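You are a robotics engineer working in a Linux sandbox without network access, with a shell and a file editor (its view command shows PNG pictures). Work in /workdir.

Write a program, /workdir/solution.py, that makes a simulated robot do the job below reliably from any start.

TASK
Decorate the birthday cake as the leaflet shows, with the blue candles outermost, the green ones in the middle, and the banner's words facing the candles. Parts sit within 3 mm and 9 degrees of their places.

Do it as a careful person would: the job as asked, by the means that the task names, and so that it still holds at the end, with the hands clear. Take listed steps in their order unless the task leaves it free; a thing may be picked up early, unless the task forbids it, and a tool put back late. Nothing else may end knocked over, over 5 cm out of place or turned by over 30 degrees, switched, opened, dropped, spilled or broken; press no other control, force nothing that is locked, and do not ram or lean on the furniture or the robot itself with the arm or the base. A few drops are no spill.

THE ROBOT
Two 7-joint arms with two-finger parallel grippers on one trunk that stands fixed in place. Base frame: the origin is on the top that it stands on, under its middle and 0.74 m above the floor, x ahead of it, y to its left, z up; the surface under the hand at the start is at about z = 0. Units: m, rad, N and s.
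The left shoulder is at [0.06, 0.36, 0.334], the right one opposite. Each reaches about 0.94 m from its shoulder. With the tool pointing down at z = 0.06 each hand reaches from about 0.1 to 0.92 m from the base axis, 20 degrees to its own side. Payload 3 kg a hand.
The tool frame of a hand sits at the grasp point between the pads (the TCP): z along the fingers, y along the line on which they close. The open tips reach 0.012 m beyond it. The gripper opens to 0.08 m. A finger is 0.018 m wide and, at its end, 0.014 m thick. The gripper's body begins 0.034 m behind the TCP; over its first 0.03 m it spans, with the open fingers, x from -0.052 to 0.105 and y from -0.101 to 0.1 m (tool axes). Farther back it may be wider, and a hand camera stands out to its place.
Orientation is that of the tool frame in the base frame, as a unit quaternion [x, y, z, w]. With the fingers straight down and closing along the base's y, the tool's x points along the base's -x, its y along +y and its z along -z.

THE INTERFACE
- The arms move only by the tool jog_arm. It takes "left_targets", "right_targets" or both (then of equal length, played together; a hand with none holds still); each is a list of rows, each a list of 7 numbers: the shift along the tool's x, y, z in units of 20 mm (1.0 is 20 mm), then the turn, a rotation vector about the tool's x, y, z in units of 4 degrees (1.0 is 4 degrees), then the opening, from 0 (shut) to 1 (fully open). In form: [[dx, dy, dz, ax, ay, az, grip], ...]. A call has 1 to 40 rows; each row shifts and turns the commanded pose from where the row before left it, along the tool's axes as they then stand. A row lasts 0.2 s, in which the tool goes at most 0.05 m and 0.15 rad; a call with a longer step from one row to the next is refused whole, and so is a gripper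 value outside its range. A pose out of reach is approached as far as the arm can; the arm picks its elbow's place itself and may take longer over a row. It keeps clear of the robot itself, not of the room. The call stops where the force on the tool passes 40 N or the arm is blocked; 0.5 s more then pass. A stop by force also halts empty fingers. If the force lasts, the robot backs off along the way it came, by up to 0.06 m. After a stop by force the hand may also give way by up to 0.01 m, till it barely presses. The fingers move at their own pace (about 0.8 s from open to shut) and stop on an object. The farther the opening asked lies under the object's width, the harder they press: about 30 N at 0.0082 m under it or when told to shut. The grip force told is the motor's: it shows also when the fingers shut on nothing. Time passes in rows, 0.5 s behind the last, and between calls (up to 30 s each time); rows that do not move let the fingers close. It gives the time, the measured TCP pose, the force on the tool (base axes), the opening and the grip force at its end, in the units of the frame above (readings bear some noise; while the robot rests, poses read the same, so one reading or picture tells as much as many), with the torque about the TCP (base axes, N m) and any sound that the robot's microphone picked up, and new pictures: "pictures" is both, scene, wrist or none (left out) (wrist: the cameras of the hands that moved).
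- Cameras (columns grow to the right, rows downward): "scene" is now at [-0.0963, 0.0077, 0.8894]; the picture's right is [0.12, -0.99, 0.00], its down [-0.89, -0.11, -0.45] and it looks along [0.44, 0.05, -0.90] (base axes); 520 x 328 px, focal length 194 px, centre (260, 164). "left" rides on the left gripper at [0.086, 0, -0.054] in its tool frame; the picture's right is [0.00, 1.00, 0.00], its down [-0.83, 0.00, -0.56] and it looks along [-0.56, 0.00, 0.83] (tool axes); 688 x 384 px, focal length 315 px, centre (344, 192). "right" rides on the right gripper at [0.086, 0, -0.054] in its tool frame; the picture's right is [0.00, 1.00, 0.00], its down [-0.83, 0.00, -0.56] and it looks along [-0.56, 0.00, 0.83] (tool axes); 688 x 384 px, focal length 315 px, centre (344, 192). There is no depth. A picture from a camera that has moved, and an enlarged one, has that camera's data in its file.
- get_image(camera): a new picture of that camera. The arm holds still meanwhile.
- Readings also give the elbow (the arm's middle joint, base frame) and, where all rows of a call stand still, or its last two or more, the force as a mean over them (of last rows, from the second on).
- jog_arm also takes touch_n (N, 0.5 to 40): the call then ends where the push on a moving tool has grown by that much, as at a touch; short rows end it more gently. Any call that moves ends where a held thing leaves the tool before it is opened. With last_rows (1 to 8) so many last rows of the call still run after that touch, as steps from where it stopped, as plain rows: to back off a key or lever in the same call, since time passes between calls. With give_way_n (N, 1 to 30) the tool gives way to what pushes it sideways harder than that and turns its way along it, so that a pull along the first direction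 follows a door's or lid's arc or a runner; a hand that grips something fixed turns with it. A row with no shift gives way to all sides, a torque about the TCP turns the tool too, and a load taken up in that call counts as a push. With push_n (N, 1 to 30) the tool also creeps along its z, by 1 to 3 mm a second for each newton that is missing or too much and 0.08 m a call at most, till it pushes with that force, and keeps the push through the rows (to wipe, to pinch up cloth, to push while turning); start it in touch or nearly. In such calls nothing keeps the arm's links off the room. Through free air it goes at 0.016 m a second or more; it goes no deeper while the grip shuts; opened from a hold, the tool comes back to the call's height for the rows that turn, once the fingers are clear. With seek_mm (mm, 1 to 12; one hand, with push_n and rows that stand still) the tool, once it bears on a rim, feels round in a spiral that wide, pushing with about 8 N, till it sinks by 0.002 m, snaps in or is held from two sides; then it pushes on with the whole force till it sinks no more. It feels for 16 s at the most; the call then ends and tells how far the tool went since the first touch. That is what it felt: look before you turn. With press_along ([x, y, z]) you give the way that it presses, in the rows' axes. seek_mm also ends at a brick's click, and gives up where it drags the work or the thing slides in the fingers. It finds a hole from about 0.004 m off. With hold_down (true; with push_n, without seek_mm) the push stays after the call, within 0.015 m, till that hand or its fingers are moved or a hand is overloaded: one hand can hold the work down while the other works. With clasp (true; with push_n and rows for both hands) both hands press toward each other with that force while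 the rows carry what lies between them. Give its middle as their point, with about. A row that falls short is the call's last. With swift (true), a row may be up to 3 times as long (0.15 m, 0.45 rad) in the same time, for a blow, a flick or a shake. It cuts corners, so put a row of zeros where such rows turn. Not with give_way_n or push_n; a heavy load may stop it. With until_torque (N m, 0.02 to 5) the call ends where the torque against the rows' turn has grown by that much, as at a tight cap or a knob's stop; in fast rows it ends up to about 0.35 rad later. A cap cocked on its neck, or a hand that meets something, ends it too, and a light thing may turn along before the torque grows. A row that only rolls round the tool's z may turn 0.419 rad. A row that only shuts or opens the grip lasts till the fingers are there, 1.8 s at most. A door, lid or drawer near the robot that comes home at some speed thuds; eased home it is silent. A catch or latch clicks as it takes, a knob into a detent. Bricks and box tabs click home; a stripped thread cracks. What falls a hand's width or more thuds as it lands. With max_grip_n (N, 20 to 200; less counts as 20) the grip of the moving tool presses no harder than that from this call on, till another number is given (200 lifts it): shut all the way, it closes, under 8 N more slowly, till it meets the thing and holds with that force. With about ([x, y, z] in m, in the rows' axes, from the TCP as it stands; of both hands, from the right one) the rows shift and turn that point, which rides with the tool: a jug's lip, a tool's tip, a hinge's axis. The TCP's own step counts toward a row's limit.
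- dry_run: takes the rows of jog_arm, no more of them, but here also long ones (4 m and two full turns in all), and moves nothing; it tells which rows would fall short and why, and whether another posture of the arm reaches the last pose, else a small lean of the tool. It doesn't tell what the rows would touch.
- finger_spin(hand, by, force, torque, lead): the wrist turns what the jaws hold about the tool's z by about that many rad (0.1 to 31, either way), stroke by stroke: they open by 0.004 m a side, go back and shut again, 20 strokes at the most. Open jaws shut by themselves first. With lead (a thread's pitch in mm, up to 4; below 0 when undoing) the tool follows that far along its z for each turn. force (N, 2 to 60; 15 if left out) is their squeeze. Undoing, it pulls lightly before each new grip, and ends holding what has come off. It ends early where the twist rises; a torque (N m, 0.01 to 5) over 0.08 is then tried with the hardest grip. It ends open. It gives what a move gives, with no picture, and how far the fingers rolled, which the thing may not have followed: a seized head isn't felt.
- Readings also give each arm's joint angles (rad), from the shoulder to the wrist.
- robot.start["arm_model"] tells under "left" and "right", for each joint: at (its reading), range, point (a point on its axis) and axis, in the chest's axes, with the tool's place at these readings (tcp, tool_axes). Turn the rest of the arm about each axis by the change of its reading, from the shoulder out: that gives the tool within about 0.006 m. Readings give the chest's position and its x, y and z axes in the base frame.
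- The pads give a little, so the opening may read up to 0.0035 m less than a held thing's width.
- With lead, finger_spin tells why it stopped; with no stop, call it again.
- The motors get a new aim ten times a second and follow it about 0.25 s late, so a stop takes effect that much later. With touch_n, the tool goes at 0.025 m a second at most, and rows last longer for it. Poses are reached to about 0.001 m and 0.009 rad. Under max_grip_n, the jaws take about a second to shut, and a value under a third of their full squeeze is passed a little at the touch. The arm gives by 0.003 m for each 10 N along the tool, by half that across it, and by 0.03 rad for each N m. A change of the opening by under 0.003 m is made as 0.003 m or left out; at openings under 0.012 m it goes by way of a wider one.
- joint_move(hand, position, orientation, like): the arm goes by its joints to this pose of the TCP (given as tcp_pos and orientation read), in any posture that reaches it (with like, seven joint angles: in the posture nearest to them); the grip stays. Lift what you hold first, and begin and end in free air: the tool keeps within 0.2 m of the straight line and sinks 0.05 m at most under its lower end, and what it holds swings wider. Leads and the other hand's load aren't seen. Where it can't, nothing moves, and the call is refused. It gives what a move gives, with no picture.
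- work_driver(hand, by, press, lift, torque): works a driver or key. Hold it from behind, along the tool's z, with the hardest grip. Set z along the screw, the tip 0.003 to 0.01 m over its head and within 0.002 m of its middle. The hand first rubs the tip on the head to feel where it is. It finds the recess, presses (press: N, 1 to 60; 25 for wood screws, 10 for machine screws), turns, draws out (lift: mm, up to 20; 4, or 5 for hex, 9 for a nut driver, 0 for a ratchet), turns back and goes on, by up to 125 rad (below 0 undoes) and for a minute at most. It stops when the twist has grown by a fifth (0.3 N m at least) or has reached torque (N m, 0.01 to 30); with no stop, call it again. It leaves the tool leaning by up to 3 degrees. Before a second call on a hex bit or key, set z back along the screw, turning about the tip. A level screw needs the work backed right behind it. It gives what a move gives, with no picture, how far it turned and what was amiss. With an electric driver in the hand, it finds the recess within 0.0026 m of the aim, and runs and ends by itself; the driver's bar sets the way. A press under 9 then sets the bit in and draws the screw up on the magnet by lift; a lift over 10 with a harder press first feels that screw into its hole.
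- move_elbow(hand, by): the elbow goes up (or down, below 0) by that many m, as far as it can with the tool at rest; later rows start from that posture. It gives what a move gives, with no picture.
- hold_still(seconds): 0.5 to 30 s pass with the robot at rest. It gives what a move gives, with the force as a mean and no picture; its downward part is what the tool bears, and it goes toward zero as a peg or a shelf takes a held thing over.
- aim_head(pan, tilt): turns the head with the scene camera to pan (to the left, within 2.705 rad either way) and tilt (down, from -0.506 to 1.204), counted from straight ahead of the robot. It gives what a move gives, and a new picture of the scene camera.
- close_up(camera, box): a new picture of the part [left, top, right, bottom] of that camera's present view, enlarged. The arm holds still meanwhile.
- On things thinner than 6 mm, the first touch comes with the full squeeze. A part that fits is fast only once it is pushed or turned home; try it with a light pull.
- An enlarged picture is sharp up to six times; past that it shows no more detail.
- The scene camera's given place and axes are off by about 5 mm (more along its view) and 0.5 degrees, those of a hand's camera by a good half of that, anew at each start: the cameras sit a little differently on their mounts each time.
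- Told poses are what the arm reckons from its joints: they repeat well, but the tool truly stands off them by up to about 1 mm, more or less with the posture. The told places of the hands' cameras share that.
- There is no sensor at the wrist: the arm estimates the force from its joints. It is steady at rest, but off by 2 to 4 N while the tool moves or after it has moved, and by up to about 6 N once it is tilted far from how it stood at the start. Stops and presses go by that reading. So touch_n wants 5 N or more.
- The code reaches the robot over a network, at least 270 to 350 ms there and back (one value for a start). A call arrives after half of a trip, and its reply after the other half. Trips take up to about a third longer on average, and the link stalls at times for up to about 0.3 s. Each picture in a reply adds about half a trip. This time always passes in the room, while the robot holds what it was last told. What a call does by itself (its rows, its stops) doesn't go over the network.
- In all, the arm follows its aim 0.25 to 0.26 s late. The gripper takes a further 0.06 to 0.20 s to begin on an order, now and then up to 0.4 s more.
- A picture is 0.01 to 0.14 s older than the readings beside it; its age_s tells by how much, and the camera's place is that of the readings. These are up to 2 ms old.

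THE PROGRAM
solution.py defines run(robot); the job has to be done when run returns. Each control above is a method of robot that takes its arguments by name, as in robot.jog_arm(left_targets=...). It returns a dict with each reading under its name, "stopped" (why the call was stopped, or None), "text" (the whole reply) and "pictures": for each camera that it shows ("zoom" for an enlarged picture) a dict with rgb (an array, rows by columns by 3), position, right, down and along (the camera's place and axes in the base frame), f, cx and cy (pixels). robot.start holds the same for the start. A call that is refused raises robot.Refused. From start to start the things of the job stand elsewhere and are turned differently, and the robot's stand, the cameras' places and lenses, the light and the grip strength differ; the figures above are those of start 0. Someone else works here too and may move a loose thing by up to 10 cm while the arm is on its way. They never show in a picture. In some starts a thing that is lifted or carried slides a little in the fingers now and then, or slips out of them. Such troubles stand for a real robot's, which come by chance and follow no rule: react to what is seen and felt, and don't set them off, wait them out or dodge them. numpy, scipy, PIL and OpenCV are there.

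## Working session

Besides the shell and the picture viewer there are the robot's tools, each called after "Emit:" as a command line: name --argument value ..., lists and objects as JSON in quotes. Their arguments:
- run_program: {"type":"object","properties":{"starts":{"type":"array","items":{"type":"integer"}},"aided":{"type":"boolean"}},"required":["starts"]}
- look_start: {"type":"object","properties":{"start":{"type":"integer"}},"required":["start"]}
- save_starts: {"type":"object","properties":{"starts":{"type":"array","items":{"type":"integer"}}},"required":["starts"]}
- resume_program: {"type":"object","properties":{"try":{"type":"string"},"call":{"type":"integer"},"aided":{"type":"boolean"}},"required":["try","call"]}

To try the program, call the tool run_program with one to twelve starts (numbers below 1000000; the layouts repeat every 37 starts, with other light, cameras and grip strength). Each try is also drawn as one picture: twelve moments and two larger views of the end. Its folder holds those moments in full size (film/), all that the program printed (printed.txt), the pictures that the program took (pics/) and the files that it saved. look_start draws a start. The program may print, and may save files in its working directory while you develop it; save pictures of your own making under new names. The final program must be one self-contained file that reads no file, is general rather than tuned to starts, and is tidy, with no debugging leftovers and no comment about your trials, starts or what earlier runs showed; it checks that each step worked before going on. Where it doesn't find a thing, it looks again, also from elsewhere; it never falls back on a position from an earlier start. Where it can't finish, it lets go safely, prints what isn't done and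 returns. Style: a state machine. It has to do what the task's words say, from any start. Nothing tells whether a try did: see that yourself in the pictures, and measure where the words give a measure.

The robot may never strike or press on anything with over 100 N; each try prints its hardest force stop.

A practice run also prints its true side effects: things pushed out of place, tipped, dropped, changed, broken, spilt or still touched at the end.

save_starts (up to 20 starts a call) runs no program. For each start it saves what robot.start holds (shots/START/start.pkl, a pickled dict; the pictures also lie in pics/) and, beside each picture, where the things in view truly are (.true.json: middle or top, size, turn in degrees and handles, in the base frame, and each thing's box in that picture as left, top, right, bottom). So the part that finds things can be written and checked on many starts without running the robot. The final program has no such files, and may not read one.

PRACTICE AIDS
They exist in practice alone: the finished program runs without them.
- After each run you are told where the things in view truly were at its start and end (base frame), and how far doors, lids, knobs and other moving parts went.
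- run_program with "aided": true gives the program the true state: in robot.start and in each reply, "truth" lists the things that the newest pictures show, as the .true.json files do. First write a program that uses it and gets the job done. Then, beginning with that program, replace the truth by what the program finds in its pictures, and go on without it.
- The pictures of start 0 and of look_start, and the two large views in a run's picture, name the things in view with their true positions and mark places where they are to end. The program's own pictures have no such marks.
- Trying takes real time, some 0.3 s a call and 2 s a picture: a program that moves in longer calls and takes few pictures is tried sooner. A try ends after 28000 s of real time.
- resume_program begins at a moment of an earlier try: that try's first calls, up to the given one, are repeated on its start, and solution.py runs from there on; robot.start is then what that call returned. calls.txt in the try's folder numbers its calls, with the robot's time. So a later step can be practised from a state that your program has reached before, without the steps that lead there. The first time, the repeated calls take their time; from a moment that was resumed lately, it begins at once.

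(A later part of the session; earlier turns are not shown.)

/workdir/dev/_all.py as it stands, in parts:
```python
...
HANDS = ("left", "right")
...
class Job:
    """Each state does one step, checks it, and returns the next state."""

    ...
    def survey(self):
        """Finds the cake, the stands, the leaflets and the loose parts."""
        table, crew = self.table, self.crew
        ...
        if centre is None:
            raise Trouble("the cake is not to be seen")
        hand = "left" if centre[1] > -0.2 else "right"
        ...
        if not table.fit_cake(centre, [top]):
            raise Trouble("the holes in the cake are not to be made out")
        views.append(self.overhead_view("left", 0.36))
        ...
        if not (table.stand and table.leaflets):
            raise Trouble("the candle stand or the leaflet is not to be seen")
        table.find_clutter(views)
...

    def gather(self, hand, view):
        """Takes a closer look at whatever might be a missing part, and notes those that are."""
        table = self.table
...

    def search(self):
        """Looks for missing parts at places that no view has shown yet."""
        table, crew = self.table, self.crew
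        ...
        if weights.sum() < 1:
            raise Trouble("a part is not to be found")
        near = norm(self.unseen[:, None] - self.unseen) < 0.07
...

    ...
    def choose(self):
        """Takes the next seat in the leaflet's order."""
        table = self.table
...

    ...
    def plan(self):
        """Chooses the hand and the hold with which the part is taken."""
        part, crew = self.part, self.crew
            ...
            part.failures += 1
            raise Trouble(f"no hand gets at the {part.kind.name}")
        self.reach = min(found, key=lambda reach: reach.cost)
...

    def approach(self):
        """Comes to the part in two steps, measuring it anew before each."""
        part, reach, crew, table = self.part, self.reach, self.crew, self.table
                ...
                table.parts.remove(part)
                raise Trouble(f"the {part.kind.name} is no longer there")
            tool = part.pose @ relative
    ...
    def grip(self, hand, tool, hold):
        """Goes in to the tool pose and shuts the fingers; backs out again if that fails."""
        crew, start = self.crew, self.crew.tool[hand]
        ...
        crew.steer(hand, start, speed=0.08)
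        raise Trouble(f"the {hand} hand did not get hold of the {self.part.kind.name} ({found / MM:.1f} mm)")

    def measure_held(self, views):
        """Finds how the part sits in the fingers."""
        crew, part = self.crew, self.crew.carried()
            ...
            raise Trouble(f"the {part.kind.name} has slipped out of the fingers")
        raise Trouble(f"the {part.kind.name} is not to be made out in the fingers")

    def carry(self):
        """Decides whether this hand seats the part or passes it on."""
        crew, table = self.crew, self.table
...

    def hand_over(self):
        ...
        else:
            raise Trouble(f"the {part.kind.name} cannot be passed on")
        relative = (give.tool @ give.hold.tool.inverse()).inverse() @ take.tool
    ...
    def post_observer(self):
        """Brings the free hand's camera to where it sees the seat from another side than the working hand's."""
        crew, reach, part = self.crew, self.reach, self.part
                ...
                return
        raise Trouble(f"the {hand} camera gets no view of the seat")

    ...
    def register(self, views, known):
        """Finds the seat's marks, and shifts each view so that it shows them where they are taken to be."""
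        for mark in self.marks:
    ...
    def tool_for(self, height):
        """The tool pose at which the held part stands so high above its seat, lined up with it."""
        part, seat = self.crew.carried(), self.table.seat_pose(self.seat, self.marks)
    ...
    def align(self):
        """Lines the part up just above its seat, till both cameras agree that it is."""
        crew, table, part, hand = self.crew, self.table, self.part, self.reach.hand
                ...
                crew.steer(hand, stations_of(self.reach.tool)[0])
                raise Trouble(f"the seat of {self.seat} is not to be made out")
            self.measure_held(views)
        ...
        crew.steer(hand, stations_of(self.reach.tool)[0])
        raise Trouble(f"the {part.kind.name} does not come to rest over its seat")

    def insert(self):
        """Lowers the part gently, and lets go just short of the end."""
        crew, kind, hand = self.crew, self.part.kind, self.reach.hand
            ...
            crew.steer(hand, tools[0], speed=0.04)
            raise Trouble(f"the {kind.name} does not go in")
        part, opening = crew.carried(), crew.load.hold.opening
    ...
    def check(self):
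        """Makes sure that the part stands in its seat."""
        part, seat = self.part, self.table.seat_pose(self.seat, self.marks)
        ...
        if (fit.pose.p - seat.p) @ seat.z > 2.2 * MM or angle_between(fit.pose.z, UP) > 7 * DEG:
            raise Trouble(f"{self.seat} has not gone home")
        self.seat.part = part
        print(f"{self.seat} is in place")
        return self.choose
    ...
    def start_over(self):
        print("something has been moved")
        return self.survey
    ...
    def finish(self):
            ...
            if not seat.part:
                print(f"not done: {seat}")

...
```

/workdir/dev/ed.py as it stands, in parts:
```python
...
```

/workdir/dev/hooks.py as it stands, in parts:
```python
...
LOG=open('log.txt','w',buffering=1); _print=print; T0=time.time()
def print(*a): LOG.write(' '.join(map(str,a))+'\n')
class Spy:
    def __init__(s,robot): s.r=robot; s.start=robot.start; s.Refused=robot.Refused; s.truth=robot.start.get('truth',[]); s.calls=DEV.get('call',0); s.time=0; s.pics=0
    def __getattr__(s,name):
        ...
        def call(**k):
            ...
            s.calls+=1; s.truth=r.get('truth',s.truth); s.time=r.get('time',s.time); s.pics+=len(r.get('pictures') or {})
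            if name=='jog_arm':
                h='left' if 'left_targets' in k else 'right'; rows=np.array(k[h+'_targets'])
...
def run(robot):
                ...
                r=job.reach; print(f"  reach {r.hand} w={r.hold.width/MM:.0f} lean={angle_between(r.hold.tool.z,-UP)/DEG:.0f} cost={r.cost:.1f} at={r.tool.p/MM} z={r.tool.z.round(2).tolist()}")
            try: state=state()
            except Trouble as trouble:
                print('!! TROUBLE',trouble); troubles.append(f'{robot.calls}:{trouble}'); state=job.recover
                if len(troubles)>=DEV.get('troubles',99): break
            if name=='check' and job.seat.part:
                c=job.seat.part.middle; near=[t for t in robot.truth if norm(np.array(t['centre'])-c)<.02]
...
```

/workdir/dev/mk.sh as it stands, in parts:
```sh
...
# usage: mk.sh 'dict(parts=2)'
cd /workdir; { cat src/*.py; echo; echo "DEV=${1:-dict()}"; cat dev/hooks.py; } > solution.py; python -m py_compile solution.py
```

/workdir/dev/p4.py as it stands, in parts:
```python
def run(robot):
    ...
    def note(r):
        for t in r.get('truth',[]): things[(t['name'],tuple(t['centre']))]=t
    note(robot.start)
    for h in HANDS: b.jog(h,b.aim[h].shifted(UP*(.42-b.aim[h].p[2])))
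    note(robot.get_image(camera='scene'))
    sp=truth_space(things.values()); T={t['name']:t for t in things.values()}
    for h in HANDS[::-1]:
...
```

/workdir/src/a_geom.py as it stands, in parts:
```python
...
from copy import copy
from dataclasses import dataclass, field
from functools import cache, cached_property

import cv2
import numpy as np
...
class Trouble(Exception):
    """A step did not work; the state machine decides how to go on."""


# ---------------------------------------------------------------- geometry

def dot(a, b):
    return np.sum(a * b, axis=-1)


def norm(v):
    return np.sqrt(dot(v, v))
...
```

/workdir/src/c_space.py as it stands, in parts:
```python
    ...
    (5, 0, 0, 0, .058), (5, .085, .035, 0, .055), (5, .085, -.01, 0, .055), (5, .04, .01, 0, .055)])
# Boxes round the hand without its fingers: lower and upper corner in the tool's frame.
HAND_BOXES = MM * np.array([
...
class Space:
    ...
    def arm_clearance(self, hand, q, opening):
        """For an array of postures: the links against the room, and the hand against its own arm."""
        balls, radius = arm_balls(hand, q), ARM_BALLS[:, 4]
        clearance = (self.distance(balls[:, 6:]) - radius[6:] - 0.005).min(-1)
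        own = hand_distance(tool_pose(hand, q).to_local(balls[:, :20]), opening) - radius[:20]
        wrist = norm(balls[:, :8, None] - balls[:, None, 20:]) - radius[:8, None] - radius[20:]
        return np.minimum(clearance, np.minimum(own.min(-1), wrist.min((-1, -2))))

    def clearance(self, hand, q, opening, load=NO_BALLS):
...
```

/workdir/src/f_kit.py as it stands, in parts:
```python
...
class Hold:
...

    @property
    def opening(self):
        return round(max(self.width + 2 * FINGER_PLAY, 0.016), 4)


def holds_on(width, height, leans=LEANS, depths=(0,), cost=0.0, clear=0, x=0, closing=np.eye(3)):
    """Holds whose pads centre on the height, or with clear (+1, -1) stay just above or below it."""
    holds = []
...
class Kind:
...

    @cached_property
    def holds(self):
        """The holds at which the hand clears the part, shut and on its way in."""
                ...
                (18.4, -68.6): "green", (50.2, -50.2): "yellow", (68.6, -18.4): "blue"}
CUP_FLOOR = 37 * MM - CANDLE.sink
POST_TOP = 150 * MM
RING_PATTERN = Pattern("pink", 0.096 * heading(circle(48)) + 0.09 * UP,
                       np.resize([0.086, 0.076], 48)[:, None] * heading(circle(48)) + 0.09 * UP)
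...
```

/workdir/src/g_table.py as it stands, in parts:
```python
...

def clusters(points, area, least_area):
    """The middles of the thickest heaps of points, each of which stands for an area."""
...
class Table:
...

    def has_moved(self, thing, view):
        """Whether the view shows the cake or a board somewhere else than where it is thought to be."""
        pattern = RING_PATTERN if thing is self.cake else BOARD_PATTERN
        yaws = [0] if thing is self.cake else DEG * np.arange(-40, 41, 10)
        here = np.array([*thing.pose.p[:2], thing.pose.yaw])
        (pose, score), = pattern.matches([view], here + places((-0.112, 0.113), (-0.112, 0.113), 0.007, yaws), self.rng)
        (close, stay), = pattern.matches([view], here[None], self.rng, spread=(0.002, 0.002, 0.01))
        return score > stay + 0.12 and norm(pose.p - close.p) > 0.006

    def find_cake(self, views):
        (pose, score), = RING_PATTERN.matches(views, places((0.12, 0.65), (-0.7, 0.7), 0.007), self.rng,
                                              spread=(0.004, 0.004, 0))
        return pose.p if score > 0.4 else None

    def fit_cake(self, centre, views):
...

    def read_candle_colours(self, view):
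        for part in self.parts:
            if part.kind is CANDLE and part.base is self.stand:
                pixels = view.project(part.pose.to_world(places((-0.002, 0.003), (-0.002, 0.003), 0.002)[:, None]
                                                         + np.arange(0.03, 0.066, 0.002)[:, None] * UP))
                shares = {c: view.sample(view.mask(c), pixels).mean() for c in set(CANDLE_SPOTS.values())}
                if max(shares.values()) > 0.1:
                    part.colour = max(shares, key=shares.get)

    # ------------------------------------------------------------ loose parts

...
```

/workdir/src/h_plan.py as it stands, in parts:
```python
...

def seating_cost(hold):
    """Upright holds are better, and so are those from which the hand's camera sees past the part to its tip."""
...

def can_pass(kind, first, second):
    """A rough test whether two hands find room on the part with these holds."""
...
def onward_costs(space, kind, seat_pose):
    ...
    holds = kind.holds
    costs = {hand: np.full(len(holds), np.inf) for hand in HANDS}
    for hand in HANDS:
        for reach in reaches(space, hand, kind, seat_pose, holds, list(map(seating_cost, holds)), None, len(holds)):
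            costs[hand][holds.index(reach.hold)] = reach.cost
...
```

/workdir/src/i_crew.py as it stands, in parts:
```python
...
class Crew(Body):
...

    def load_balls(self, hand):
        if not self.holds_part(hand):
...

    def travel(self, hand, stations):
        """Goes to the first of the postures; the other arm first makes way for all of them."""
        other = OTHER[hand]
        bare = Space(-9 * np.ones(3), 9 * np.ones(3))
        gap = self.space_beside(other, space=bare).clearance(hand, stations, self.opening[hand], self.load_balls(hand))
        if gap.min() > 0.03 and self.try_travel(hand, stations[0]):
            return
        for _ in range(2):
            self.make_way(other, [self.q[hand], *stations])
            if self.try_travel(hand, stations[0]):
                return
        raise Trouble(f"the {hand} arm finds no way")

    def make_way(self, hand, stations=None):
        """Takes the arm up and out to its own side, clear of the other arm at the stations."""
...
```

View /workdir/v/a.png

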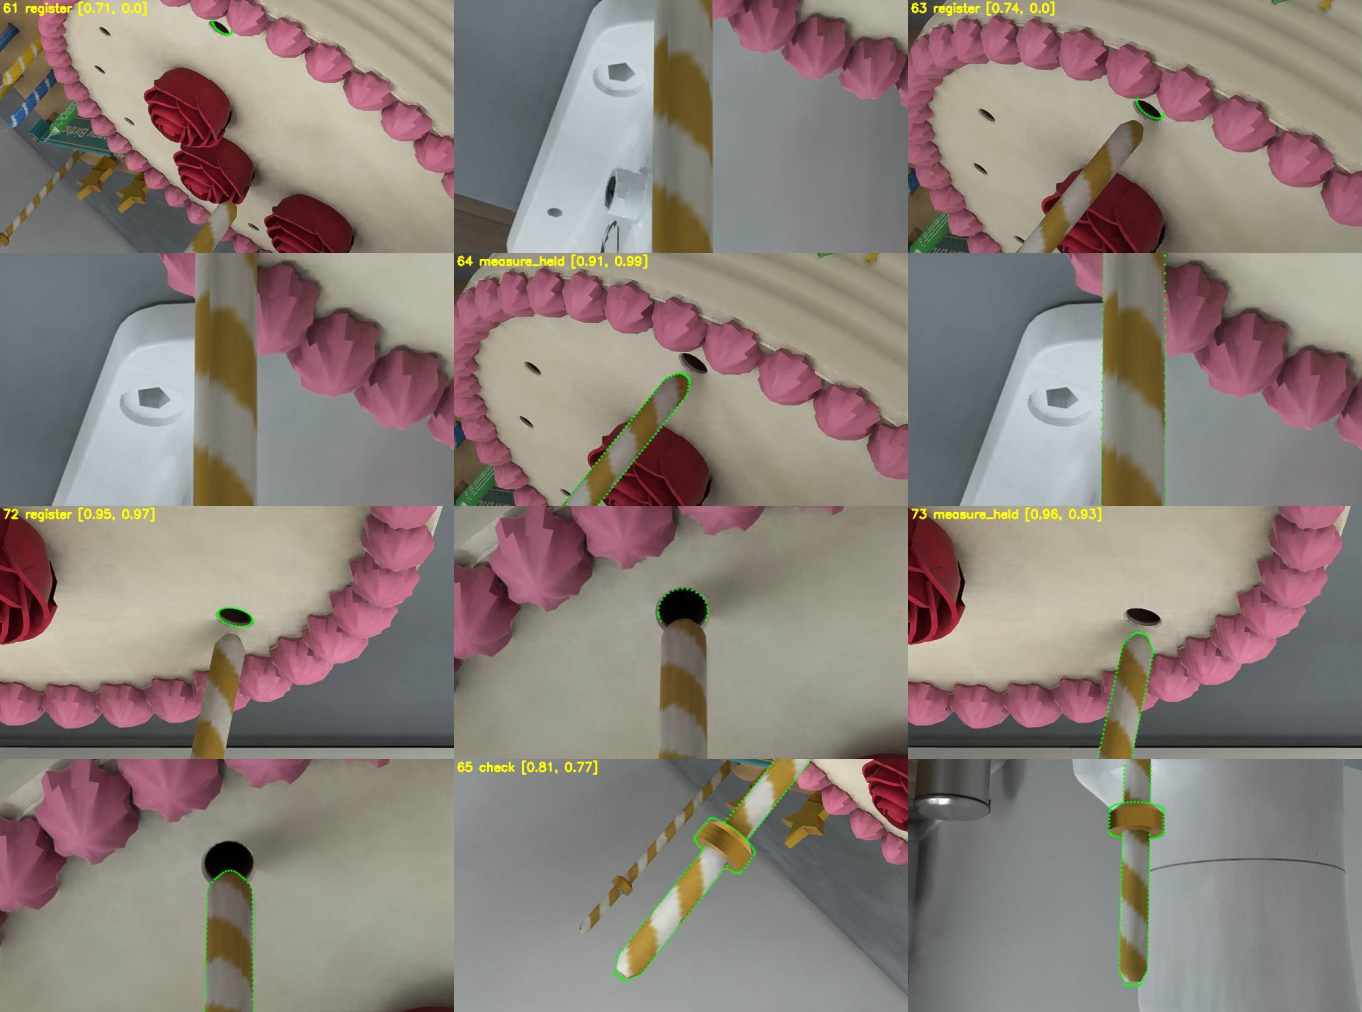

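```bash
cd /workdir; cat > /tmp/e1.py <<'E'
exec(open('/workdir/dev/ed.py').read())
sub('a_geom.py','''    """A step did not work; the state machine decides how to go on."""
''','''    """A step did not work; the state machine decides how to go on."""


class Lost(Exception):
    """A part is not where it was thought to be."""

    def __init__(self, part, what):
        super().__init__(f"the {part.kind.name} {what}")
        self.part = part
''','from dataclasses import dataclass, field','from dataclasses import dataclass, field, replace',
'from functools import cache, cached_property\n','from functools import cache, cached_property\nfrom itertools import permutations\n')
sub('c_space.py','''        """For an array of postures: the links against the room, and the hand against its own arm."""
        balls, radius = arm_balls(hand, q), ARM_BALLS[:, 4]
        clearance = (self.distance(balls[:, 6:]) - radius[6:] - 0.005).min(-1)
        own = hand_distance(tool_pose(hand, q).to_local(balls[:, :20]), opening) - radius[:20]
        wrist = norm(balls[:, :8, None] - balls[:, None, 20:]) - radius[:8, None] - radius[20:]
        return np.minimum(clearance, np.minimum(own.min(-1), wrist.min((-1, -2))))
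''','''        """For an array of postures: the links against the room, and the arm against itself and the other shoulder."""
        balls, radius, tool = arm_balls(hand, q), ARM_BALLS[:, 4], tool_pose(hand, q)
        shoulder = SHOULDER[OTHER[hand]][None]
        wrist = norm(balls[:, :8, None] - balls[:, None, 20:]) - radius[:8, None] - radius[20:]
        gaps = [self.distance(balls[:, 6:]) - radius[6:] - 0.005, wrist.min(-1),
                hand_distance(tool.to_local(balls[:, :20]), opening) - radius[:20],
                norm(balls - shoulder) - radius - SHOULDER_RADIUS,
                hand_distance(tool.to_local(shoulder), opening) - SHOULDER_RADIUS]
        return np.concatenate(gaps, -1).min(-1)
''','''# Boxes round the hand without''','''SHOULDER_RADIUS = 0.155
# Boxes round the hand without''')
sub('f_kit.py','''    @cached_property
    def holds(self):''','''    @property
    def tips(self):
        """The points of the part that enter its seat first."""
        return MM * np.array([(x, 0, 0) for x in ((-60, 60) if self is BANNER else (0,))]) + self.mouth * UP

    @cached_property
    def holds(self):''','''CUP_FLOOR = 37 * MM - CANDLE.sink
POST_TOP = 150 * MM
''','')
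between('h_plan.py','def seating_cost(hold):','def can_pass(','''def seating_cost(kind, hold):
    """Upright holds are better, and so are those from which the hand's camera sees past the part to its seat."""
    view = View(hold.tool @ CAMERA_MOUNT, FOCAL_LENGTH, PICTURE_SIZE / 2)
    points = np.concatenate([kind.tips, kind.tips - 0.012 * UP])
    fingers = Thing(hand_shape(round(hold.width, 3), 6), hold.tool)
    seen = view.contains(view.project(points), 15) & ~fingers.hides(points, view.pose.p, MM)
    steep = np.clip((32 * DEG - angle_between(view.pose.p, UP)) / (10 * DEG), 0, 1)
    return hold.cost + 0.3 * angle_between(hold.tool.z, -UP) ** 2 + max(steep, 2 - 2 * seen.mean())


''')
sub('h_plan.py','''        for reach in reaches(space, hand, kind, seat_pose, holds, list(map(seating_cost, holds)), None, len(holds)):''',
'''        for reach in reaches(space, hand, kind, seat_pose, holds, seating_costs, None, len(holds)):''',
'''    costs = {hand: np.full(len(holds), np.inf) for hand in HANDS}
''','''    seating_costs = [seating_cost(kind, hold) for hold in holds]
    costs = {hand: np.full(len(holds), np.inf) for hand in HANDS}
''')
between('g_table.py','    def has_moved(self, thing, view):','    def find_cake(','''    def has_moved(self, thing, view):
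        """Whether the view shows the cake or a board at another place, which is then noted roughly."""
        pattern = RING_PATTERN if thing is self.cake else BOARD_PATTERN
        yaws = [0] if thing is self.cake else DEG * np.arange(-40, 41, 10)
        here = np.array([*thing.pose.p[:2], thing.pose.yaw])
        around = here + places((-0.112, 0.113), (-0.112, 0.113), 0.007, yaws)
        (pose, score), = pattern.matches([view], around, self.rng)
        (close, stay), = pattern.matches([view], here[None], self.rng, spread=(0.002, 0.002, 0.01))
        moved = score > stay + 0.12 and norm(pose.p - close.p) > 0.006
        if moved:
            self.shift(thing, Pose(pose.p, thing.pose.R) if thing is self.cake else pose)
        return moved

''')
between('g_table.py','    def read_candle_colours(self, view):','    # ------------------------------------------------------------ loose parts','''    def read_candle_colours(self, view):
        """Shares out the colours that are still needed among the candles in the stand."""
        candles = [part for part in self.parts if part.kind is CANDLE and part.base is self.stand]
        colours = [seat.colour for seat in self.seats if seat.kind is CANDLE]
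        shares = [{colour: colour_share(part, colour, view) for colour in set(colours)} for part in candles]
        best = max(permutations(colours, len(candles)), key=lambda order: sum(map(dict.get, shares, order)))
        for part, colour in zip(candles, best):
            part.colour = colour

''')
sub('g_table.py','''def clusters(points, area, least_area):''','''def colour_share(thing, colour, view):
    """How much of a thing's visible body shows the colour."""
    inside = [solid.middle + share * (solid.corners - solid.middle) for share in (0.15, 0.3, 0.45, 0.6, 0.75)
              for solid in thing.shape.solids if solid.hull.volume > 200 * MM ** 3]
    points = thing.pose.to_world(np.concatenate(inside))
    pixels = view.project(points[view.without(thing).shows(points)])
    return view.sample(view.mask("grey" if colour == "white" else colour), pixels).mean() if len(pixels) else 0.0


def clusters(points, area, least_area):''')
s=open('/workdir/src/g_table.py').read().rstrip('\n')+'''


class Search:
    """The places on the table that no picture has shown yet, when parts are thought to lie round a middle."""

    def __init__(self, table, middle):
        self.middle, self.looks = middle * (1, 1, 0), 0
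        spots = places((0.06, 0.72), (table.right_wall, 0.85), 0.015) + 0.008 * UP
        spots[:, 2] += table.ground(spots)
        self.spots = spots[table.space(table.parts).distance(spots) > 0.004]

    def note(self, view):
        self.spots = self.spots[~view.shows(self.spots, 0.003)]

    def next_points(self):
        """Takes out the likeliest patch of places; None when no likely ones are left."""
        weights = np.exp(-(norm(self.spots - self.middle) / 0.25) ** 2)
        if weights.sum() < 1:
            return None
        near = norm(self.spots[:, None] - self.spots) < 0.07
        patch = near[np.argmax(near @ weights)]
        points, self.spots = self.spots[patch], self.spots[~patch]
        self.looks += 1
        return points[::len(points) // 10 + 1]
'''
open('/workdir/src/g_table.py','w').write(s)
between('i_crew.py','    def load_balls(self, hand):','    def load_balls(self, hand):','''    def check_load(self):
        if self.load and self.opening[self.load.hand] < max(self.load.hold.width - 5 * MM, MM):
            part, self.load = self.carried(), None
            raise Lost(part, "has slipped out of the fingers")

    def jog(self, hand, *targets, **options):
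        stopped = super().jog(hand, *targets, **options)
        self.check_load()
        return stopped

    def joint_move(self, hand, q, splits=3):
        try:
            super().joint_move(hand, q, splits)
        finally:
            self.check_load()

''')
between('i_crew.py','    def travel(self, hand, stations):','    def make_way(','''    def travel(self, hand, stations):
        """Goes to the first of the postures; the other arm first makes way for all of them."""
        other, bare = OTHER[hand], Space(-9 * np.ones(3), 9 * np.ones(3))
        for attempt in range(3):
            if attempt:
                self.make_way(other, [self.q[hand], *stations])
            space = self.space_beside(other, space=bare)
            gap = space.clearance(hand, stations, self.opening[hand], self.load_balls(hand)).min()
            if gap > (0.004 if attempt else 0.03) and self.try_travel(hand, stations[0]):
                return
        raise Trouble(f"the {hand} arm finds no way")

''')
E
python /tmp/e1.py
cat > src/j_job.py <<'E'


# ---------------------------------------------------------------- the state machine

OVERHEAD = np.array([[0, 1, 0], [1, 0, 0], [0, 0, -1.0]])  # a camera that looks straight down
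GOOD_FIT = 0.5
SURE_FIT = 0.62
HOVER = 5 * MM
MOST_SURVEYS = 5
MOST_FAILURES = 10


class Job:
    """Each state does one step, checks it, and returns the next state."""

    def __init__(self, robot):
        self.rng = np.random.default_rng(0)
        self.table = Table(self.rng)
        self.crew = Crew(robot, self.table, self.rng)
        self.seat = self.part = self.reach = self.onward = self.marks = self.drop = self.hunt = None
        self.offsets = {}  # of the cameras, as found on the marks of the present seat
        self.calibrated = set()
        self.surveys = self.plans = 0

    def work(self):
        state = self.prepare
        while state:
            state = self.step(state)

    def step(self, state):
        try:
            return state()
        except Lost as loss:
            print(loss)
            self.table.parts.remove(loss.part)
            self.hunt = Search(self.table, loss.part.middle)
        except Trouble as trouble:
            print(trouble)
        return self.recover

    # ------------------------------------------------------------ looking round

    def prepare(self):
        for hand in HANDS:
            self.crew.jog(hand, self.crew.aim[hand].shifted(max(0.44 - self.crew.aim[hand].p[2], 0) * UP))
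        return self.survey

    def overhead_view(self, hand, y):
        crew, count = self.crew, 200
        spots = (0.33, y, 0.57) + self.rng.normal(size=(count, 3)) * 0.012 * min(self.surveys, 4)
        spin = self.rng.normal(size=(count, 3)) * DEG * (2, 3, 3) - 4 * DEG * EY
        tools = Pose(spots, rotation(spin) @ OVERHEAD) @ CAMERA_MOUNT.inverse()
        found = postures(crew.fixed_space(), hand, [tools], crew.opening[hand], 0.0, crew.q[hand], least=0.02, most=1)
        if not found:
            raise Trouble("there is no view from above")
        crew.travel(hand, found[0].q)
        if hand not in self.calibrated and not crew.holds_part(hand):
            crew.jog(hand, opening=FULL_OPENING)
            if calibrate_camera(crew, hand, self.rng):
                self.calibrated.add(hand)
        view = crew.shoot(hand)
        view.cast = crew.cast[hand] = np.median(view.chroma, axis=(0, 1))
        view.screens = []
        return view

    def survey(self):
        """Finds the cake, the stands, the leaflets and the loose parts."""
        table, crew = self.table, self.crew
        self.surveys += 1
        views = [self.overhead_view("right", -0.4), self.overhead_view("left", 0.0)]
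        centre = table.find_cake(views)
        if centre is None:
            raise Trouble("the cake is not to be seen")
        top = crew.shoot("left" if centre[1] > -0.2 else "right", centre + CAKE_TOP * UP + 0.09 * heading(circle(12)))
        top.screens, top.doubt = [], 0.5 * MM
        if not table.fit_cake(centre, [top]):
            raise Trouble("the holes in the cake are not to be made out")
        views.append(self.overhead_view("left", 0.36))
        table.find_boards(views)
        table.find_leaflets(views)
        if not (table.stand and table.leaflets):
            raise Trouble("the candle stand or the leaflet is not to be seen")
        if not self.hunt:
            table.find_clutter(views)
            table.read_candle_colours(crew.shoot("right", table.stand.corners, 0.02).without(*table.parts))
            self.hunt = Search(table, min([*table.boards, table.cake], key=lambda t: t.shape is not BOARD_SHAPE).pose.p)
        self.gather("left", views[-1])
        return self.carry if crew.load else self.choose

    def gather(self, hand, view):
        """Takes a closer look at whatever might be a missing part, and notes those that are."""
        table = self.table
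        for kind, colour in table.missing():
            for spot in sorted(table.stray_spots(view, colour), key=lambda spot: norm(spot - self.hunt.middle))[:10]:
                if (kind, colour) not in table.missing():
                    break
                close = self.crew.shoot(hand, [spot], 0.012 + 1.2 * kind.shape.radius)
                fit = table.fit_loose(kind, spot, [close])[0]
                part = Part(kind.shape, fit.pose, kind, colour, views=[close])
                is_new = all(norm(part.middle - known.middle) > 0.009 for known in table.parts)
                if is_new and fit.quality > SURE_FIT and colour_share(part, colour, close) > 0.25:
                    table.parts.append(part)
        view.screens = table.screens()
        self.hunt.note(view)

    def search(self):
        """Looks for missing parts at places that no view has shown yet."""
        crew, points = self.crew, self.hunt.next_points()
        if points is None:
            self.hunt = Search(self.table, self.hunt.middle)
            raise Trouble("a part is not to be found")
        hand = crew.look_at(points, crew.eyes_round(points.mean(0), (0.3, 0.5), (50, 90)))
        self.gather(hand, crew.shoot(hand))
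        return self.choose

    # ------------------------------------------------------------ fetching a part

    def choose(self):
        """Takes the next seat in the leaflet's order."""
        table = self.table
        open_seats = [seat for seat in table.seats if not seat.part and seat.failures < MOST_FAILURES
                      and all(under.part for under in seat.on)]
        if not open_seats:
            return self.finish
        self.seat, self.plans = open_seats[0], 0
        spare = table.spare_parts(self.seat.kind, self.seat.colour)
        if not spare or (table.missing() and self.hunt.looks < 3):
            return self.search
        self.part = min(spare, key=lambda part: (part.base is not table.cake, part.failures))
        pose = table.seat_pose(self.seat, table.marks(self.seat)).shifted(self.seat.kind.drop * UP)
        self.onward = onward_costs(self.crew.fixed_space([self.part]), self.seat.kind, pose)
        return self.plan

    def space_round_part(self):
        """The free space for taking the part; after failures, other loose parts may be nudged."""
        loose = [part for part in self.table.parts if not part.base] if self.part.failures > 1 else []
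        return self.crew.fixed_space([self.part, *loose])

    def plan(self):
        """Chooses the hand and the hold with which the part is taken."""
        part, holds = self.part, self.part.kind.holds
        self.plans += 1
        costs = [hold.cost for hold in holds] + self.rng.uniform(0, 0.7, len(holds)) * part.failures
        found = [reach for hand in HANDS for reach in reaches(
            self.space_round_part(), hand, part.kind, part.pose, holds, self.onward[hand] + costs, self.crew.q[hand], 1)]
        if not found or self.plans > 4:
            raise Trouble(f"no hand gets at the {part.kind.name}")
        self.reach = min(found, key=lambda reach: reach.cost)
        return self.approach

    def approach(self):
        """Comes to the part in two steps, measuring it anew before each."""
        part, reach, crew, table = self.part, self.reach, self.crew, self.table
        hand, relative = reach.hand, part.pose.inverse() @ reach.tool
        crew.travel(hand, reach.q)
        crew.jog(hand, opening=reach.hold.opening)
        wide = crew.shoot(hand)
        for thing in (table.cake, table.stand, *table.boards):
            if norm(thing.pose.p - part.pose.p) < 0.19 and thing.shape is not RACK_SHAPE:
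                if table.has_moved(thing, wide):
                    return self.start_over
                if thing is not table.cake:
                    table.refit_board(thing, [wide])
        views = []
        for station in (1, 2):
            views.append(crew.shoot(hand, part.corners))
            self.measure_part(views)
            if part.colour != self.seat.colour:
                return self.choose
            tool = part.pose @ relative
            distance, angle = tool.gap_to(reach.tool)
            gap = sweep_clearance(self.space_round_part(), stations_of(join([tool])), reach.hold.opening)[0]
            if distance > 0.012 or angle > 15 * DEG or gap < -0.5 * MM:
                part.views += views[-1:]
                return self.plan
            if station == 1:
                crew.steer(hand, stations_of(tool)[1])
        self.grip(hand, tool, reach.hold)
        crew.load = Load(hand, part, Hold(part.pose.inverse() @ crew.tool[hand], reach.hold.width, 0.0))
        axis = part.pose.z if part.base else UP
        part.base, part.views = None, []
        crew.steer(hand, crew.tool[hand].shifted(0.025 * axis), crew.tool[hand].shifted(LIFT * UP), speed=0.06)
        return self.carry

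    def measure_part(self, views):
        """Finds the part again, where it stands or lies."""
        part, kind = self.part, self.part.kind
        views = [view.without(part) for view in views]
        if part.base:
            spin = 25 * DEG if kind is STAR else None
            freedom = part_freedom(kind, part.pose, 2 * MM, 0.5 * MM, 1.5 * DEG, spin, part.pose.p)
        else:
            part.pose = self.table.grounded(part.shape, part.pose, (part.views + views)[-2])
            freedom = part_freedom(kind, part.pose, 2.5 * MM, 0.5 * MM, 5 * DEG)
        earlier = [view.without(part) for view in part.views[-2:]]
        fit = fit_pose(part.shape, part.pose, freedom, views + earlier, self.rng, 2000)
        if fit.support[0] < 0.7 and not part.base:
            spot = part.pose.at(*part.shape.centroid)
            fit = max([fit, *self.table.fit_loose(kind, spot, views + earlier)], key=lambda fit: fit.evidence)
        if fit.support[len(views) - 1] < 0.4:
            if part.base and part.failures < 3:
                raise Trouble(f"the {kind.name} is not to be made out")
            raise Lost(part, "is no longer there")
        part.pose = fit.pose
        if kind is CANDLE:
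            part.colour = max(CANDLE_SPOTS.values(), key=lambda colour: colour_share(part, colour, views[0]))

    def grip(self, hand, tool, hold):
        """Goes in to the tool pose and shuts the fingers; backs out again if that fails."""
        crew, start = self.crew, self.crew.tool[hand]
        crew.steer(hand, tool, speed=0.025, touch_n=TOUCH_FORCE)
        if norm(crew.tool[hand].p - tool.p) < 3 * MM:
            crew.jog(hand, opening=0, max_grip_n=GRIP_FORCE)
            if max(hold.width - 5 * MM, MM) < crew.opening[hand] < hold.width + 3.5 * MM:
                return
        found = crew.opening[hand]
        crew.jog(hand, opening=max(hold.opening, found + 0.006))
        crew.steer(hand, start, speed=0.08)
        self.part.views = self.part.views[-1:]
        raise Trouble(f"the {hand} hand did not get hold of the {self.part.kind.name}")

    def measure_held(self, views):
        """Finds how the part sits in the fingers."""
        crew, part = self.crew, self.crew.carried()
        tool, views = crew.tool[crew.load.hand], [view.without(part) for view in views]
        wobble = (5 if part.kind is ROSE else 2) * DEG
        for slide in (1, 4):
            freedom = Freedom(tool.at(0, 0, PAD_MIDDLE), 1.5 * MM * tool.R.T * [[slide], [0.7], [slide]],
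                              [wobble * tool.x, 4 * DEG * slide * tool.y, wobble * tool.z])
            fit = fit_pose(part.shape, part.pose, freedom, views, self.rng, 1200 * slide)
            if fit.quality > (SURE_FIT if slide == 1 else 0.4):
                crew.note_grasp(fit.pose)
                return
        crew.jog(crew.load.hand)
        raise Trouble(f"the {part.kind.name} is not to be made out in the fingers")

    def carry(self):
        """Decides whether this hand seats the part or passes it on."""
        crew, table, kind = self.crew, self.table, self.part.kind
        hand = crew.load.hand
        view = crew.shoot(hand, crew.carried().corners)
        if self.part.shape.outline(self.part.pose, view.without(self.part)).lengths.sum() > 40:
            self.measure_held([view])
        hold, pose = crew.load.hold, table.seat_pose(self.seat, table.marks(self.seat))
        for self.drop in kind.drop + kind.sink * np.array([0, 0.1, 0.2]):
            found = reaches(crew.fixed_space(), hand, kind, pose.shifted(self.drop * UP), [hold],
                            [seating_cost(kind, hold)], crew.q[hand], 1)
            if found and found[0].cost < self.onward[OTHER[hand]].min() + PASS_COST + 1.5:
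                self.reach = found[0]
                return self.align
        return self.hand_over

    def hand_over(self):
        """Passes the part to the other hand."""
        crew, part = self.crew, self.part
        giver, taker = crew.load.hand, OTHER[crew.load.hand]
        for give, take in pass_plans(crew.fixed_space(), giver, crew.load.hold, part, self.onward[taker], self.rng):
            crew.jog(taker, opening=take.hold.opening)
            crew.travel(giver, give.q)
            if crew.try_travel(taker, take.q[0]):
                break
        else:
            raise Trouble(f"the {part.kind.name} cannot be passed on")
        relative = (give.tool @ give.hold.tool.inverse()).inverse() @ take.tool
        for station in (1, 2):
            views = [crew.shoot(hand, crew.carried().corners) for hand in (taker, giver)]
            views[0].doubt, views[1].doubt = 0.3 * MM, 1.2 * MM
            self.measure_held(views)
            tool = part.pose @ relative
            if hand_gaps(crew.tool[giver].inverse() @ join([tool]), take.hold.opening, give.hold.opening)[0] < 0:
                raise Trouble(f"the {part.kind.name} has slid in the fingers")
            if station == 1:
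                crew.steer(taker, pass_stations(tool)[1], speed=0.1)
        self.grip(taker, tool, take.hold)
        crew.load = Load(taker, part, Hold(part.pose.inverse() @ crew.tool[taker], take.hold.width, 0.0))
        crew.jog(giver, opening=give.hold.opening)
        crew.steer(giver, crew.tool[giver].shifted(-STANDOFF * crew.tool[giver].z), speed=0.08)
        return self.carry

    # ------------------------------------------------------------ seating it

    def post_observer(self):
        """Brings the free hand's camera to where it sees the seat from another side than the working hand's."""
        crew, reach, part = self.crew, self.reach, self.part
        hand, mouths = OTHER[reach.hand], mouths_of(self.marks)
        hover = reach.tool.shifted((part.kind.sink + HOVER - self.drop) * UP)
        points = np.concatenate([mouths + rise * UP for rise in (-0.005 if self.seat.on else 0.001, 0.006, 0.015)])
        screens = self.table.screens([part, *self.marks]) + crew.arm_screens(reach.hand, reach.q[2])[1:]
        screens.append(Thing(hand_shape(round(crew.opening[reach.hand], 3)), hover))
        eyes = crew.eyes_round(mouths.mean(0), (0.15, 0.42), (10, 35) if self.seat.on else (20, 45), 1500)
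        sights = mouths.mean(0) - eyes
        cost = 5 * dot(unit(sights), unit(mouths.mean(0) - hover.at(*CAMERA_MOUNT.p))) ** 2 + 4 * norm(sights)
        space = crew.space_beside(reach.hand, reach.q[1:])
        for posture in crew.lookouts(hand, space, points, eyes, screens, cost, 6):
            if crew.try_travel(hand, posture.q[0]):
                return
        raise Trouble(f"the {hand} camera gets no view of the seat")

    def seat_views(self, points):
        views = [self.crew.shoot(hand, points) for hand in HANDS]
        for hand, view in zip(HANDS, views):
            if hand in self.offsets:
                view.pose, view.doubt = view.pose.shifted(self.offsets[hand]), 0.3 * MM
        return views

    def register(self, views, known):
        """Finds the seat's marks, and shifts each view so that it shows them where they are taken to be."""
        for mark in self.marks:
            shift, tilt = (0.3 * MM, 0.4 * DEG) if known else (2.5 * MM, 1.5 * DEG)
            turns = [tilt * mark.pose.x, tilt * mark.pose.y] if self.seat.on else []
            freedom = Freedom(mouths_of([mark])[0], [shift * EX, shift * EY, 0.4 * shift * UP], turns)
            fit = fit_pose(mark.shape, mark.pose, freedom, [view.without(mark) for view in views], self.rng, 2500)
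            if fit.quality < GOOD_FIT:
                raise Trouble(f"the seat of {self.seat} is not to be made out")
            mark.pose = fit.pose
            for hand, view, pixels, support in zip(HANDS, views, fit.shifts, fit.support):
                if support > GOOD_FIT:
                    offset = -view.pose.R[:, :2] @ pixels / view.scale_at(mark.middle)
                    view.pose, view.doubt = view.pose.shifted(offset), 0.08 * MM
                    self.offsets[hand] = self.offsets.get(hand, 0) + offset

    def tool_for(self, height):
        """The tool pose at which the held part stands so high above its seat, lined up with it."""
        part, seat = self.crew.carried(), self.table.seat_pose(self.seat, self.marks)
        if part.kind.is_round:
            axes = swing(part.pose.z, seat.z) @ part.pose.R
        else:
            turned = seat @ part.kind.spins
            axes = turned.R[turned.gap_to(part.pose)[1].argmin()]
        return Pose(seat.p + height * seat.z, axes) @ self.crew.load.hold.tool

    def align(self):
        """Lines the part up just above its seat, till both cameras agree that it is."""
        crew, table, part, hand = self.crew, self.table, self.part, self.reach.hand
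        self.marks, self.offsets = table.marks(self.seat), {}
        crew.travel(hand, self.reach.q[::-1])
        if table.has_moved(table.cake, crew.shoot(hand)):
            return self.start_over
        self.post_observer()
        if table.has_moved(table.cake, crew.shoot(OTHER[hand])):
            return self.start_over
        lower_end = part.shape.corners[part.shape.corners[:, 2] < 0.07]
        for attempt in range(5):
            mouths = mouths_of(self.marks)
            below = mouths - (0.02 if self.seat.on else 0) * UP
            views = self.seat_views(np.concatenate([crew.carried().pose.to_world(lower_end), mouths, below]))
            self.register(views, attempt > 0)
            self.measure_held(views)
            tool = self.tool_for(part.kind.sink + HOVER)
            miss = (tool @ crew.load.hold.tool.inverse()).p - part.pose.p
            if norm(miss[:2]) < MM and abs(miss[2]) < 2 * MM and tool.gap_to(crew.tool[hand])[1] < 1.5 * DEG:
                return self.insert
            if crew.steer(hand, *([tool.shifted(0.015 * UP)] if attempt == 0 else []), tool, speed=0.08):
                break
        raise Trouble(f"the {part.kind.name} does not come to rest over its seat")

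    def insert(self):
        """Lowers the part gently, and lets go just short of the end."""
        crew, kind, hand = self.crew, self.part.kind, self.reach.hand
        for _ in range(3):
            tool = self.tool_for(kind.sink + 2 * MM)
            if norm((tool.p - crew.tool[hand].p)[:2]) > 0.25 * MM:
                crew.steer(hand, tool, speed=0.02)
        above, inside, home = (self.tool_for(height) for height in (kind.sink + 0.02, kind.sink - 4 * MM, self.drop))
        stopped = crew.steer(hand, inside, speed=0.005, touch_n=TOUCH_FORCE)
        stopped = stopped or crew.steer(hand, home, speed=0.012, touch_n=TOUCH_FORCE)
        short = crew.tool[hand].p[2] - home.p[2]
        if stopped and short > 0.45 * (kind.sink - self.drop):
            crew.steer(hand, above, speed=0.04)
            raise Trouble(f"the {kind.name} does not go in")
        part, opening, crew.load = crew.carried(), crew.load.hold.opening, None
        part.pose, part.base = part.pose.shifted(-(short + self.drop) * UP), self.table.cake
        crew.jog(hand, opening=opening)
        crew.steer(hand, stations_of(crew.tool[hand])[1], speed=0.08)
        return self.check

    def check(self):
        """Makes sure that the part stands in its seat."""
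        part, seat = self.part, self.table.seat_pose(self.seat, self.marks)
        views = [view.without(part) for view in self.seat_views(part.corners[part.corners[:, 2] > CAKE_TOP])]
        mouth = mouths_of(self.marks).mean(0)
        freedom = part_freedom(part.kind, part.pose, 0.7 * MM, 3 * MM, 2.5 * DEG, 5 * DEG, mouth)
        fit = fit_pose(part.shape, part.pose, freedom, views, self.rng, 2500)
        if fit.quality < 0.4:
            raise Lost(part, "has not stayed in its seat")
        part.pose = fit.pose
        if (fit.pose.p - seat.p) @ seat.z > 2.5 * MM or angle_between(fit.pose.z, UP) > 8 * DEG:
            raise Trouble(f"{self.seat} has not gone home")
        self.seat.part = part
        print(f"{self.seat} is in place")
        return self.choose

    # ------------------------------------------------------------ trouble, and the end

    def start_over(self):
        print("something has been moved")
        self.seat.failures += 1
        return self.survey if self.seat.failures < MOST_FAILURES else self.recover

    def recover(self):
        """Tries again, now and then with a fresh look at the table or a fresh grip."""
        if not self.seat:
            return self.survey if self.surveys < MOST_SURVEYS else self.finish
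        self.seat.failures += 1
        if self.part:
            self.part.failures += 1
        if self.seat.failures > MOST_FAILURES + 2:
            return self.finish
        if self.crew.load and (self.seat.failures >= MOST_FAILURES or self.seat.failures % 4 == 0):
            return self.put_down
        if self.seat.failures % 4 == 3:
            return self.survey
        return self.carry if self.crew.load else self.choose

    def put_down(self):
        """Lays the held part on a free place of the table."""
        crew, count = self.crew, 600
        hand, opening, space = crew.load.hand, crew.load.hold.opening, crew.fixed_space()
        balls = crew.load_balls(hand)
        spin = rotation(self.rng.normal(size=(count, 3)) * (0.4, 0.4, 2))
        tools = Pose(self.rng.uniform((0.2, -0.4, 0), (0.6, 0.4, 0), (count, 3)), spin @ TOOL_DOWN)
        lowest = tools.to_world(balls[:, :3])[..., 2].min(-1)
        tools = tools.shifted((3 * MM - lowest)[:, None] * UP)
        room = replace(space, low=space.low - UP).hand_clearance(tools, opening, balls)
        cost = np.where(room > 0.025, 30 * tools.p[:, 2] - 50 * room, np.inf)
        found = postures(space, hand, [tools.shifted(LIFT * UP), tools], opening, cost, crew.q[hand], most=1)
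        if not found:
            raise Trouble("there is no free place on the table")
        crew.travel(hand, found[0].q)
        crew.steer(hand, tools[found[0].index], speed=0.025, touch_n=TOUCH_FORCE)
        part, crew.load = crew.carried(), None
        crew.jog(hand, opening=opening)
        crew.steer(hand, crew.tool[hand].shifted(LIFT * UP), speed=0.08)
        raise Lost(part, "has been put down")

    def finish(self):
        """Takes the hands clear and tells what is not done."""
        for seat in self.table.seats:
            if not seat.part:
                print(f"not done: {seat}")
        for hand in HANDS:
            try:
                self.crew.make_way(hand)
            except (Trouble, Lost) as trouble:
                print(trouble)


def run(robot):
    Job(robot).work()
E
cat > /tmp/e2.py <<'E'
exec(open('/workdir/dev/ed.py').read())
sub('dev/hooks.py','''            try: state=state()
            except Trouble as trouble:
                print('!! TROUBLE',trouble); troubles.append(f'{robot.calls}:{trouble}'); state=job.recover
                if len(troubles)>=DEV.get('troubles',99): break
''','''            if name in DEV.get('before',{}): DEV['before'][name](job)
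            state=job.step(state)
            if state==job.recover or name=='start_over':
                print('!! TROUBLE'); troubles.append(f'{robot.calls}:{LAST[0]}')
                if len(troubles)>=DEV.get('troubles',99): break
''','''def print(*a): LOG.write(' '.join(map(str,a))+'\\n')''','''LAST=['']
def print(*a):
    LOG.write(' '.join(map(str,a))+'\\n')
    if not str(a[0]).startswith('!!'): LAST[0]=str(a[0])''',
'''            if name=='jog_arm':''','''            for t in r.get('truth',[]):
                if t['name'] in ('birthday cake','cake','candle stand','rose stand') or 'cake' in t['name'] or 'stand' in t['name']:
                    c=np.array(t['centre']); o=s.__dict__.setdefault('big',{}).setdefault(t['name'],(c,t['yaw']))
                    if norm(c-o[0])>.0015: print(f"    MOVED [{s.calls}] {t['name']} {o[0]/MM} {o[1]} -> {c/MM} {t['yaw']}"); s.big[t['name']]=(c,t['yaw'])
            if name=='jog_arm':''')
E
python /tmp/e2.py; cat > /tmp/t.py <<'E'
exec(open('/workdir/dev/lib.py').read())
for k in (ROSE,HOLDER,POST,CANDLE,STAR,BANNER):
    print(k.name)
    print('  ',[(round(h.width/MM),round(h.tool.at(0,0,PAD_MIDDLE)[2]/MM),round(np.arctan2(-h.tool.z[0] if abs(h.tool.y[1])>.5 else h.tool.z[1],-h.tool.z[2])/DEG),round(seating_cost(k,h),1)) for h in k.holds])
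E
python /tmp/t.py; python - <<'E'
import json,glob
print({t['name'] for f in glob.glob('/workdir/shots/4/pics/*.true.json') for t in (lambda d:d if isinstance(d,list) else d.get('things',[]))(json.load(open(f)))})
E
```

```text
rose
   [(28, 35, 0, np.float64(0.0)), (28, 35, 22, np.float64(0.7)), (28, 35, -22, np.float64(0.0)), (28, 35, 45, np.float64(1.2)), (28, 35, -45, np.float64(0.2)), (28, 35, 66, np.float64(1.4)), (28, 35, -66, np.float64(0.4)), (28, 35, 90, np.float64(2.7)), (28, 35, -90, np.float64(0.7)), (4, 12, 90, np.float64(0.9)), (4, 12, -90, np.float64(0.7)), (4, 10, 114, np.float64(2.2)), (4, 10, -114, np.float64(1.2)), (4, 10, 135, np.float64(2.7)), (4, 10, -135, np.float64(1.7)), (4, 10, 158, np.float64(3.3)), (4, 10, -158, np.float64(3.3)), (4, 12, 180, np.float64(4.0))]
candle holder
   [(14, 35, 0, np.float64(0.0)), (14, 35, 0, np.float64(0.4)), (14, 37, 22, np.float64(0.7)), (14, 37, 22, np.float64(1.2)), (14, 37, -22, np.float64(0.0)), (14, 37, -22, np.float64(0.5)), (14, 37, 45, np.float64(1.2)), (14, 37, 45, np.float64(1.6)), (14, 37, -45, np.float64(0.2)), (14, 37, -45, np.float64(0.6)), (14, 37, 66, np.float64(1.4)), (14, 37, 66, np.float64(1.8)), (14, 37, -66, np.float64(0.4)), (14, 37, -66, np.float64(0.8)), (14, 35, 90, np.float64(2.7)), (14, 35, 90, np.float64(3.2)), (14, 35, -90, np.float64(0.7)), (14, 35, -90, np.float64(1.2)), (4, 12, 90, np.float64(0.9)), (4, 12, -90, np.float64(0.7)), (4, 10, 114, np.float64(2.2)), (4, 10, -114, np.float64(1.2)), (4, 10, 135, np.float64(2.7)), (4, 10, -135, np.float64(1.7)), (4, 10, 158, np.float64(3.3)), (4, 10, -158, np.float64(3.3)), (4, 12, 180, np.float64(4.0))]
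post
   [(6, 134, 0, np.float64(0.8)), (6, 139, 0, np.float64(1.6)), (6, 134, 22, np.float64(1.0)), (6, 139, 22, np.float64(1.8)), (6, 134, -22, np.float64(0.0)), (6, 139, -22, np.float64(0.8)), (6, 134, 45, np.float64(1.2)), (6, 138, 45, np.float64(1.9)), (6, 134, -45, np.float64(2.2)), (6, 138, -45, np.float64(2.9)), (6, 134, 66, np.float64(1.4)), (6, 136, 66, np.float64(2.1)), (6, 134, -66, np.float64(2.4)), (6, 136, -66, np.float64(3.1)), (6, 134, 90, np.float64(2.7)), (6, 134, 90, np.float64(3.5)), (6, 134, -90, np.float64(2.7)), (6, 134, -90, np.float64(3.5)), (6, 80, 45, np.float64(1.5)), (6, 84, 45, np.float64(2.2)), (6, 80, 66, np.float64(1.7)), (6, 82, 66, np.float64(2.4)), (6, 80, -66, np.float64(1.7)), (6, 82, -66, np.float64(2.4)), (6, 80, 90, np.float64(3.0)), (6, 80, 90, np.float64(3.8)), (6, 80, -90, np.float64(2.0)), (6, 80, -90, np.float64(2.8)), (6, 80, 114, np.float64(3.5)), (6, 78, 114, np.float64(4.2)), (6, 80, -114, np.float64(1.5)), (6, 78, -114, np.float64(3.2)), (6, 80, -135, np.float64(4.0)), (6, 76, -135, np.float64(4.7))]
candle
   [(8, 55, 0, np.float64(0.0)), (8, 60, 0, np.float64(0.8)), (8, 55, 22, np.float64(1.0)), (8, 60, 22, np.float64(1.8)), (8, 55, -22, np.float64(0.0)), (8, 60, -22, np.float64(0.8)), (8, 55, 45, np.float64(1.2)), (8, 59, 45, np.float64(1.9)), (8, 55, -45, np.float64(0.2)), (8, 59, -45, np.float64(0.9)), (8, 55, 66, np.float64(1.4)), (8, 57, 66, np.float64(2.1)), (8, 55, -66, np.float64(0.4)), (8, 57, -66, np.float64(1.1)), (8, 55, 90, np.float64(2.7)), (8, 55, 90, np.float64(3.5)), (8, 55, -90, np.float64(0.7)), (8, 55, -90, np.float64(1.5)), (8, 22, 45, np.float64(1.7)), (8, 26, 45, np.float64(2.4)), (8, 22, -45, np.float64(0.7)), (8, 26, -45, np.float64(1.4)), (8, 22, 66, np.float64(1.9)), (8, 24, 66, np.float64(2.6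)), (8, 22, -66, np.float64(0.9)), (8, 24, -66, np.float64(1.6)), (8, 22, 90, np.float64(2.2)), (8, 22, 90, np.float64(2.2)), (8, 22, -90, np.float64(1.2)), (8, 22, -90, np.float64(2.0)), (8, 22, 114, np.float64(3.7)), (8, 20, 114, np.float64(3.4)), (8, 22, -114, np.float64(1.7)), (8, 20, -114, np.float64(2.4)), (8, 22, 135, np.float64(4.2)), (8, 18, 135, np.float64(4.9)), (8, 22, -135, np.float64(2.2)), (8, 18, -135, np.float64(2.9)), (8, 22, 158, np.float64(4.8)), (8, 17, 158, np.float64(5.5)), (8, 22, -158, np.float64(4.8)), (8, 17, -158, np.float64(4.5)), (8, 22, 180, np.float64(5.5)), (8, 17, 180, np.float64(6.2))]
star
   [(6, 24, 0, np.float64(0.0)), (6, 24, 22, np.float64(0.4)), (6, 24, -22, np.float64(0.0)), (6, 24, 45, np.float64(1.2)), (6, 24, -45, np.float64(0.2)), (6, 24, 66, np.float64(1.4)), (6, 24, -66, np.float64(0.4)), (6, 24, 90, np.float64(1.7)), (6, 24, -90, np.float64(0.7)), (12, -3, -90, np.float64(2.7)), (12, -3, -90, np.float64(3.3)), (12, -3, 90, np.float64(2.7)), (12, -3, 90, np.float64(3.3))]
banner
   [(3, 19, 0, np.float64(0.5)), (3, 19, 22, np.float64(1.0)), (3, 19, -22, np.float64(0.0)), (3, 19, 0, np.float64(2.0)), (3, 19, 22, np.float64(2.0)), (3, 19, -22, np.float64(1.0)), (3, 19, -45, np.float64(1.2)), (3, 19, 0, np.float64(2.0)), (3, 19, 22, np.float64(2.0)), (3, 19, -22, np.float64(1.5)), (3, 19, 45, np.float64(2.2)), (3, 19, 0, np.float64(1.0)), (3, 19, -22, np.float64(1.0)), (3, 19, 22, np.float64(1.0)), (3, 19, 0, np.float64(3.0)), (3, 19, -22, np.float64(2.0)), (3, 19, 22, np.float64(2.5)), (3, 19, -45, np.float64(2.2)), (3, 19, 0, np.float64(2.0)), (3, 19, -22, np.float64(2.0)), (3, 19, 22, np.float64(2.0)), (3, 19, 45, np.float64(1.2))]
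{'sugar rose', 'rose stand', 'birthday cake', 'candle stand', 'gold star', 'cake leaflet', 'striped banner post', 'candle holder', 'birthday banner'}
```

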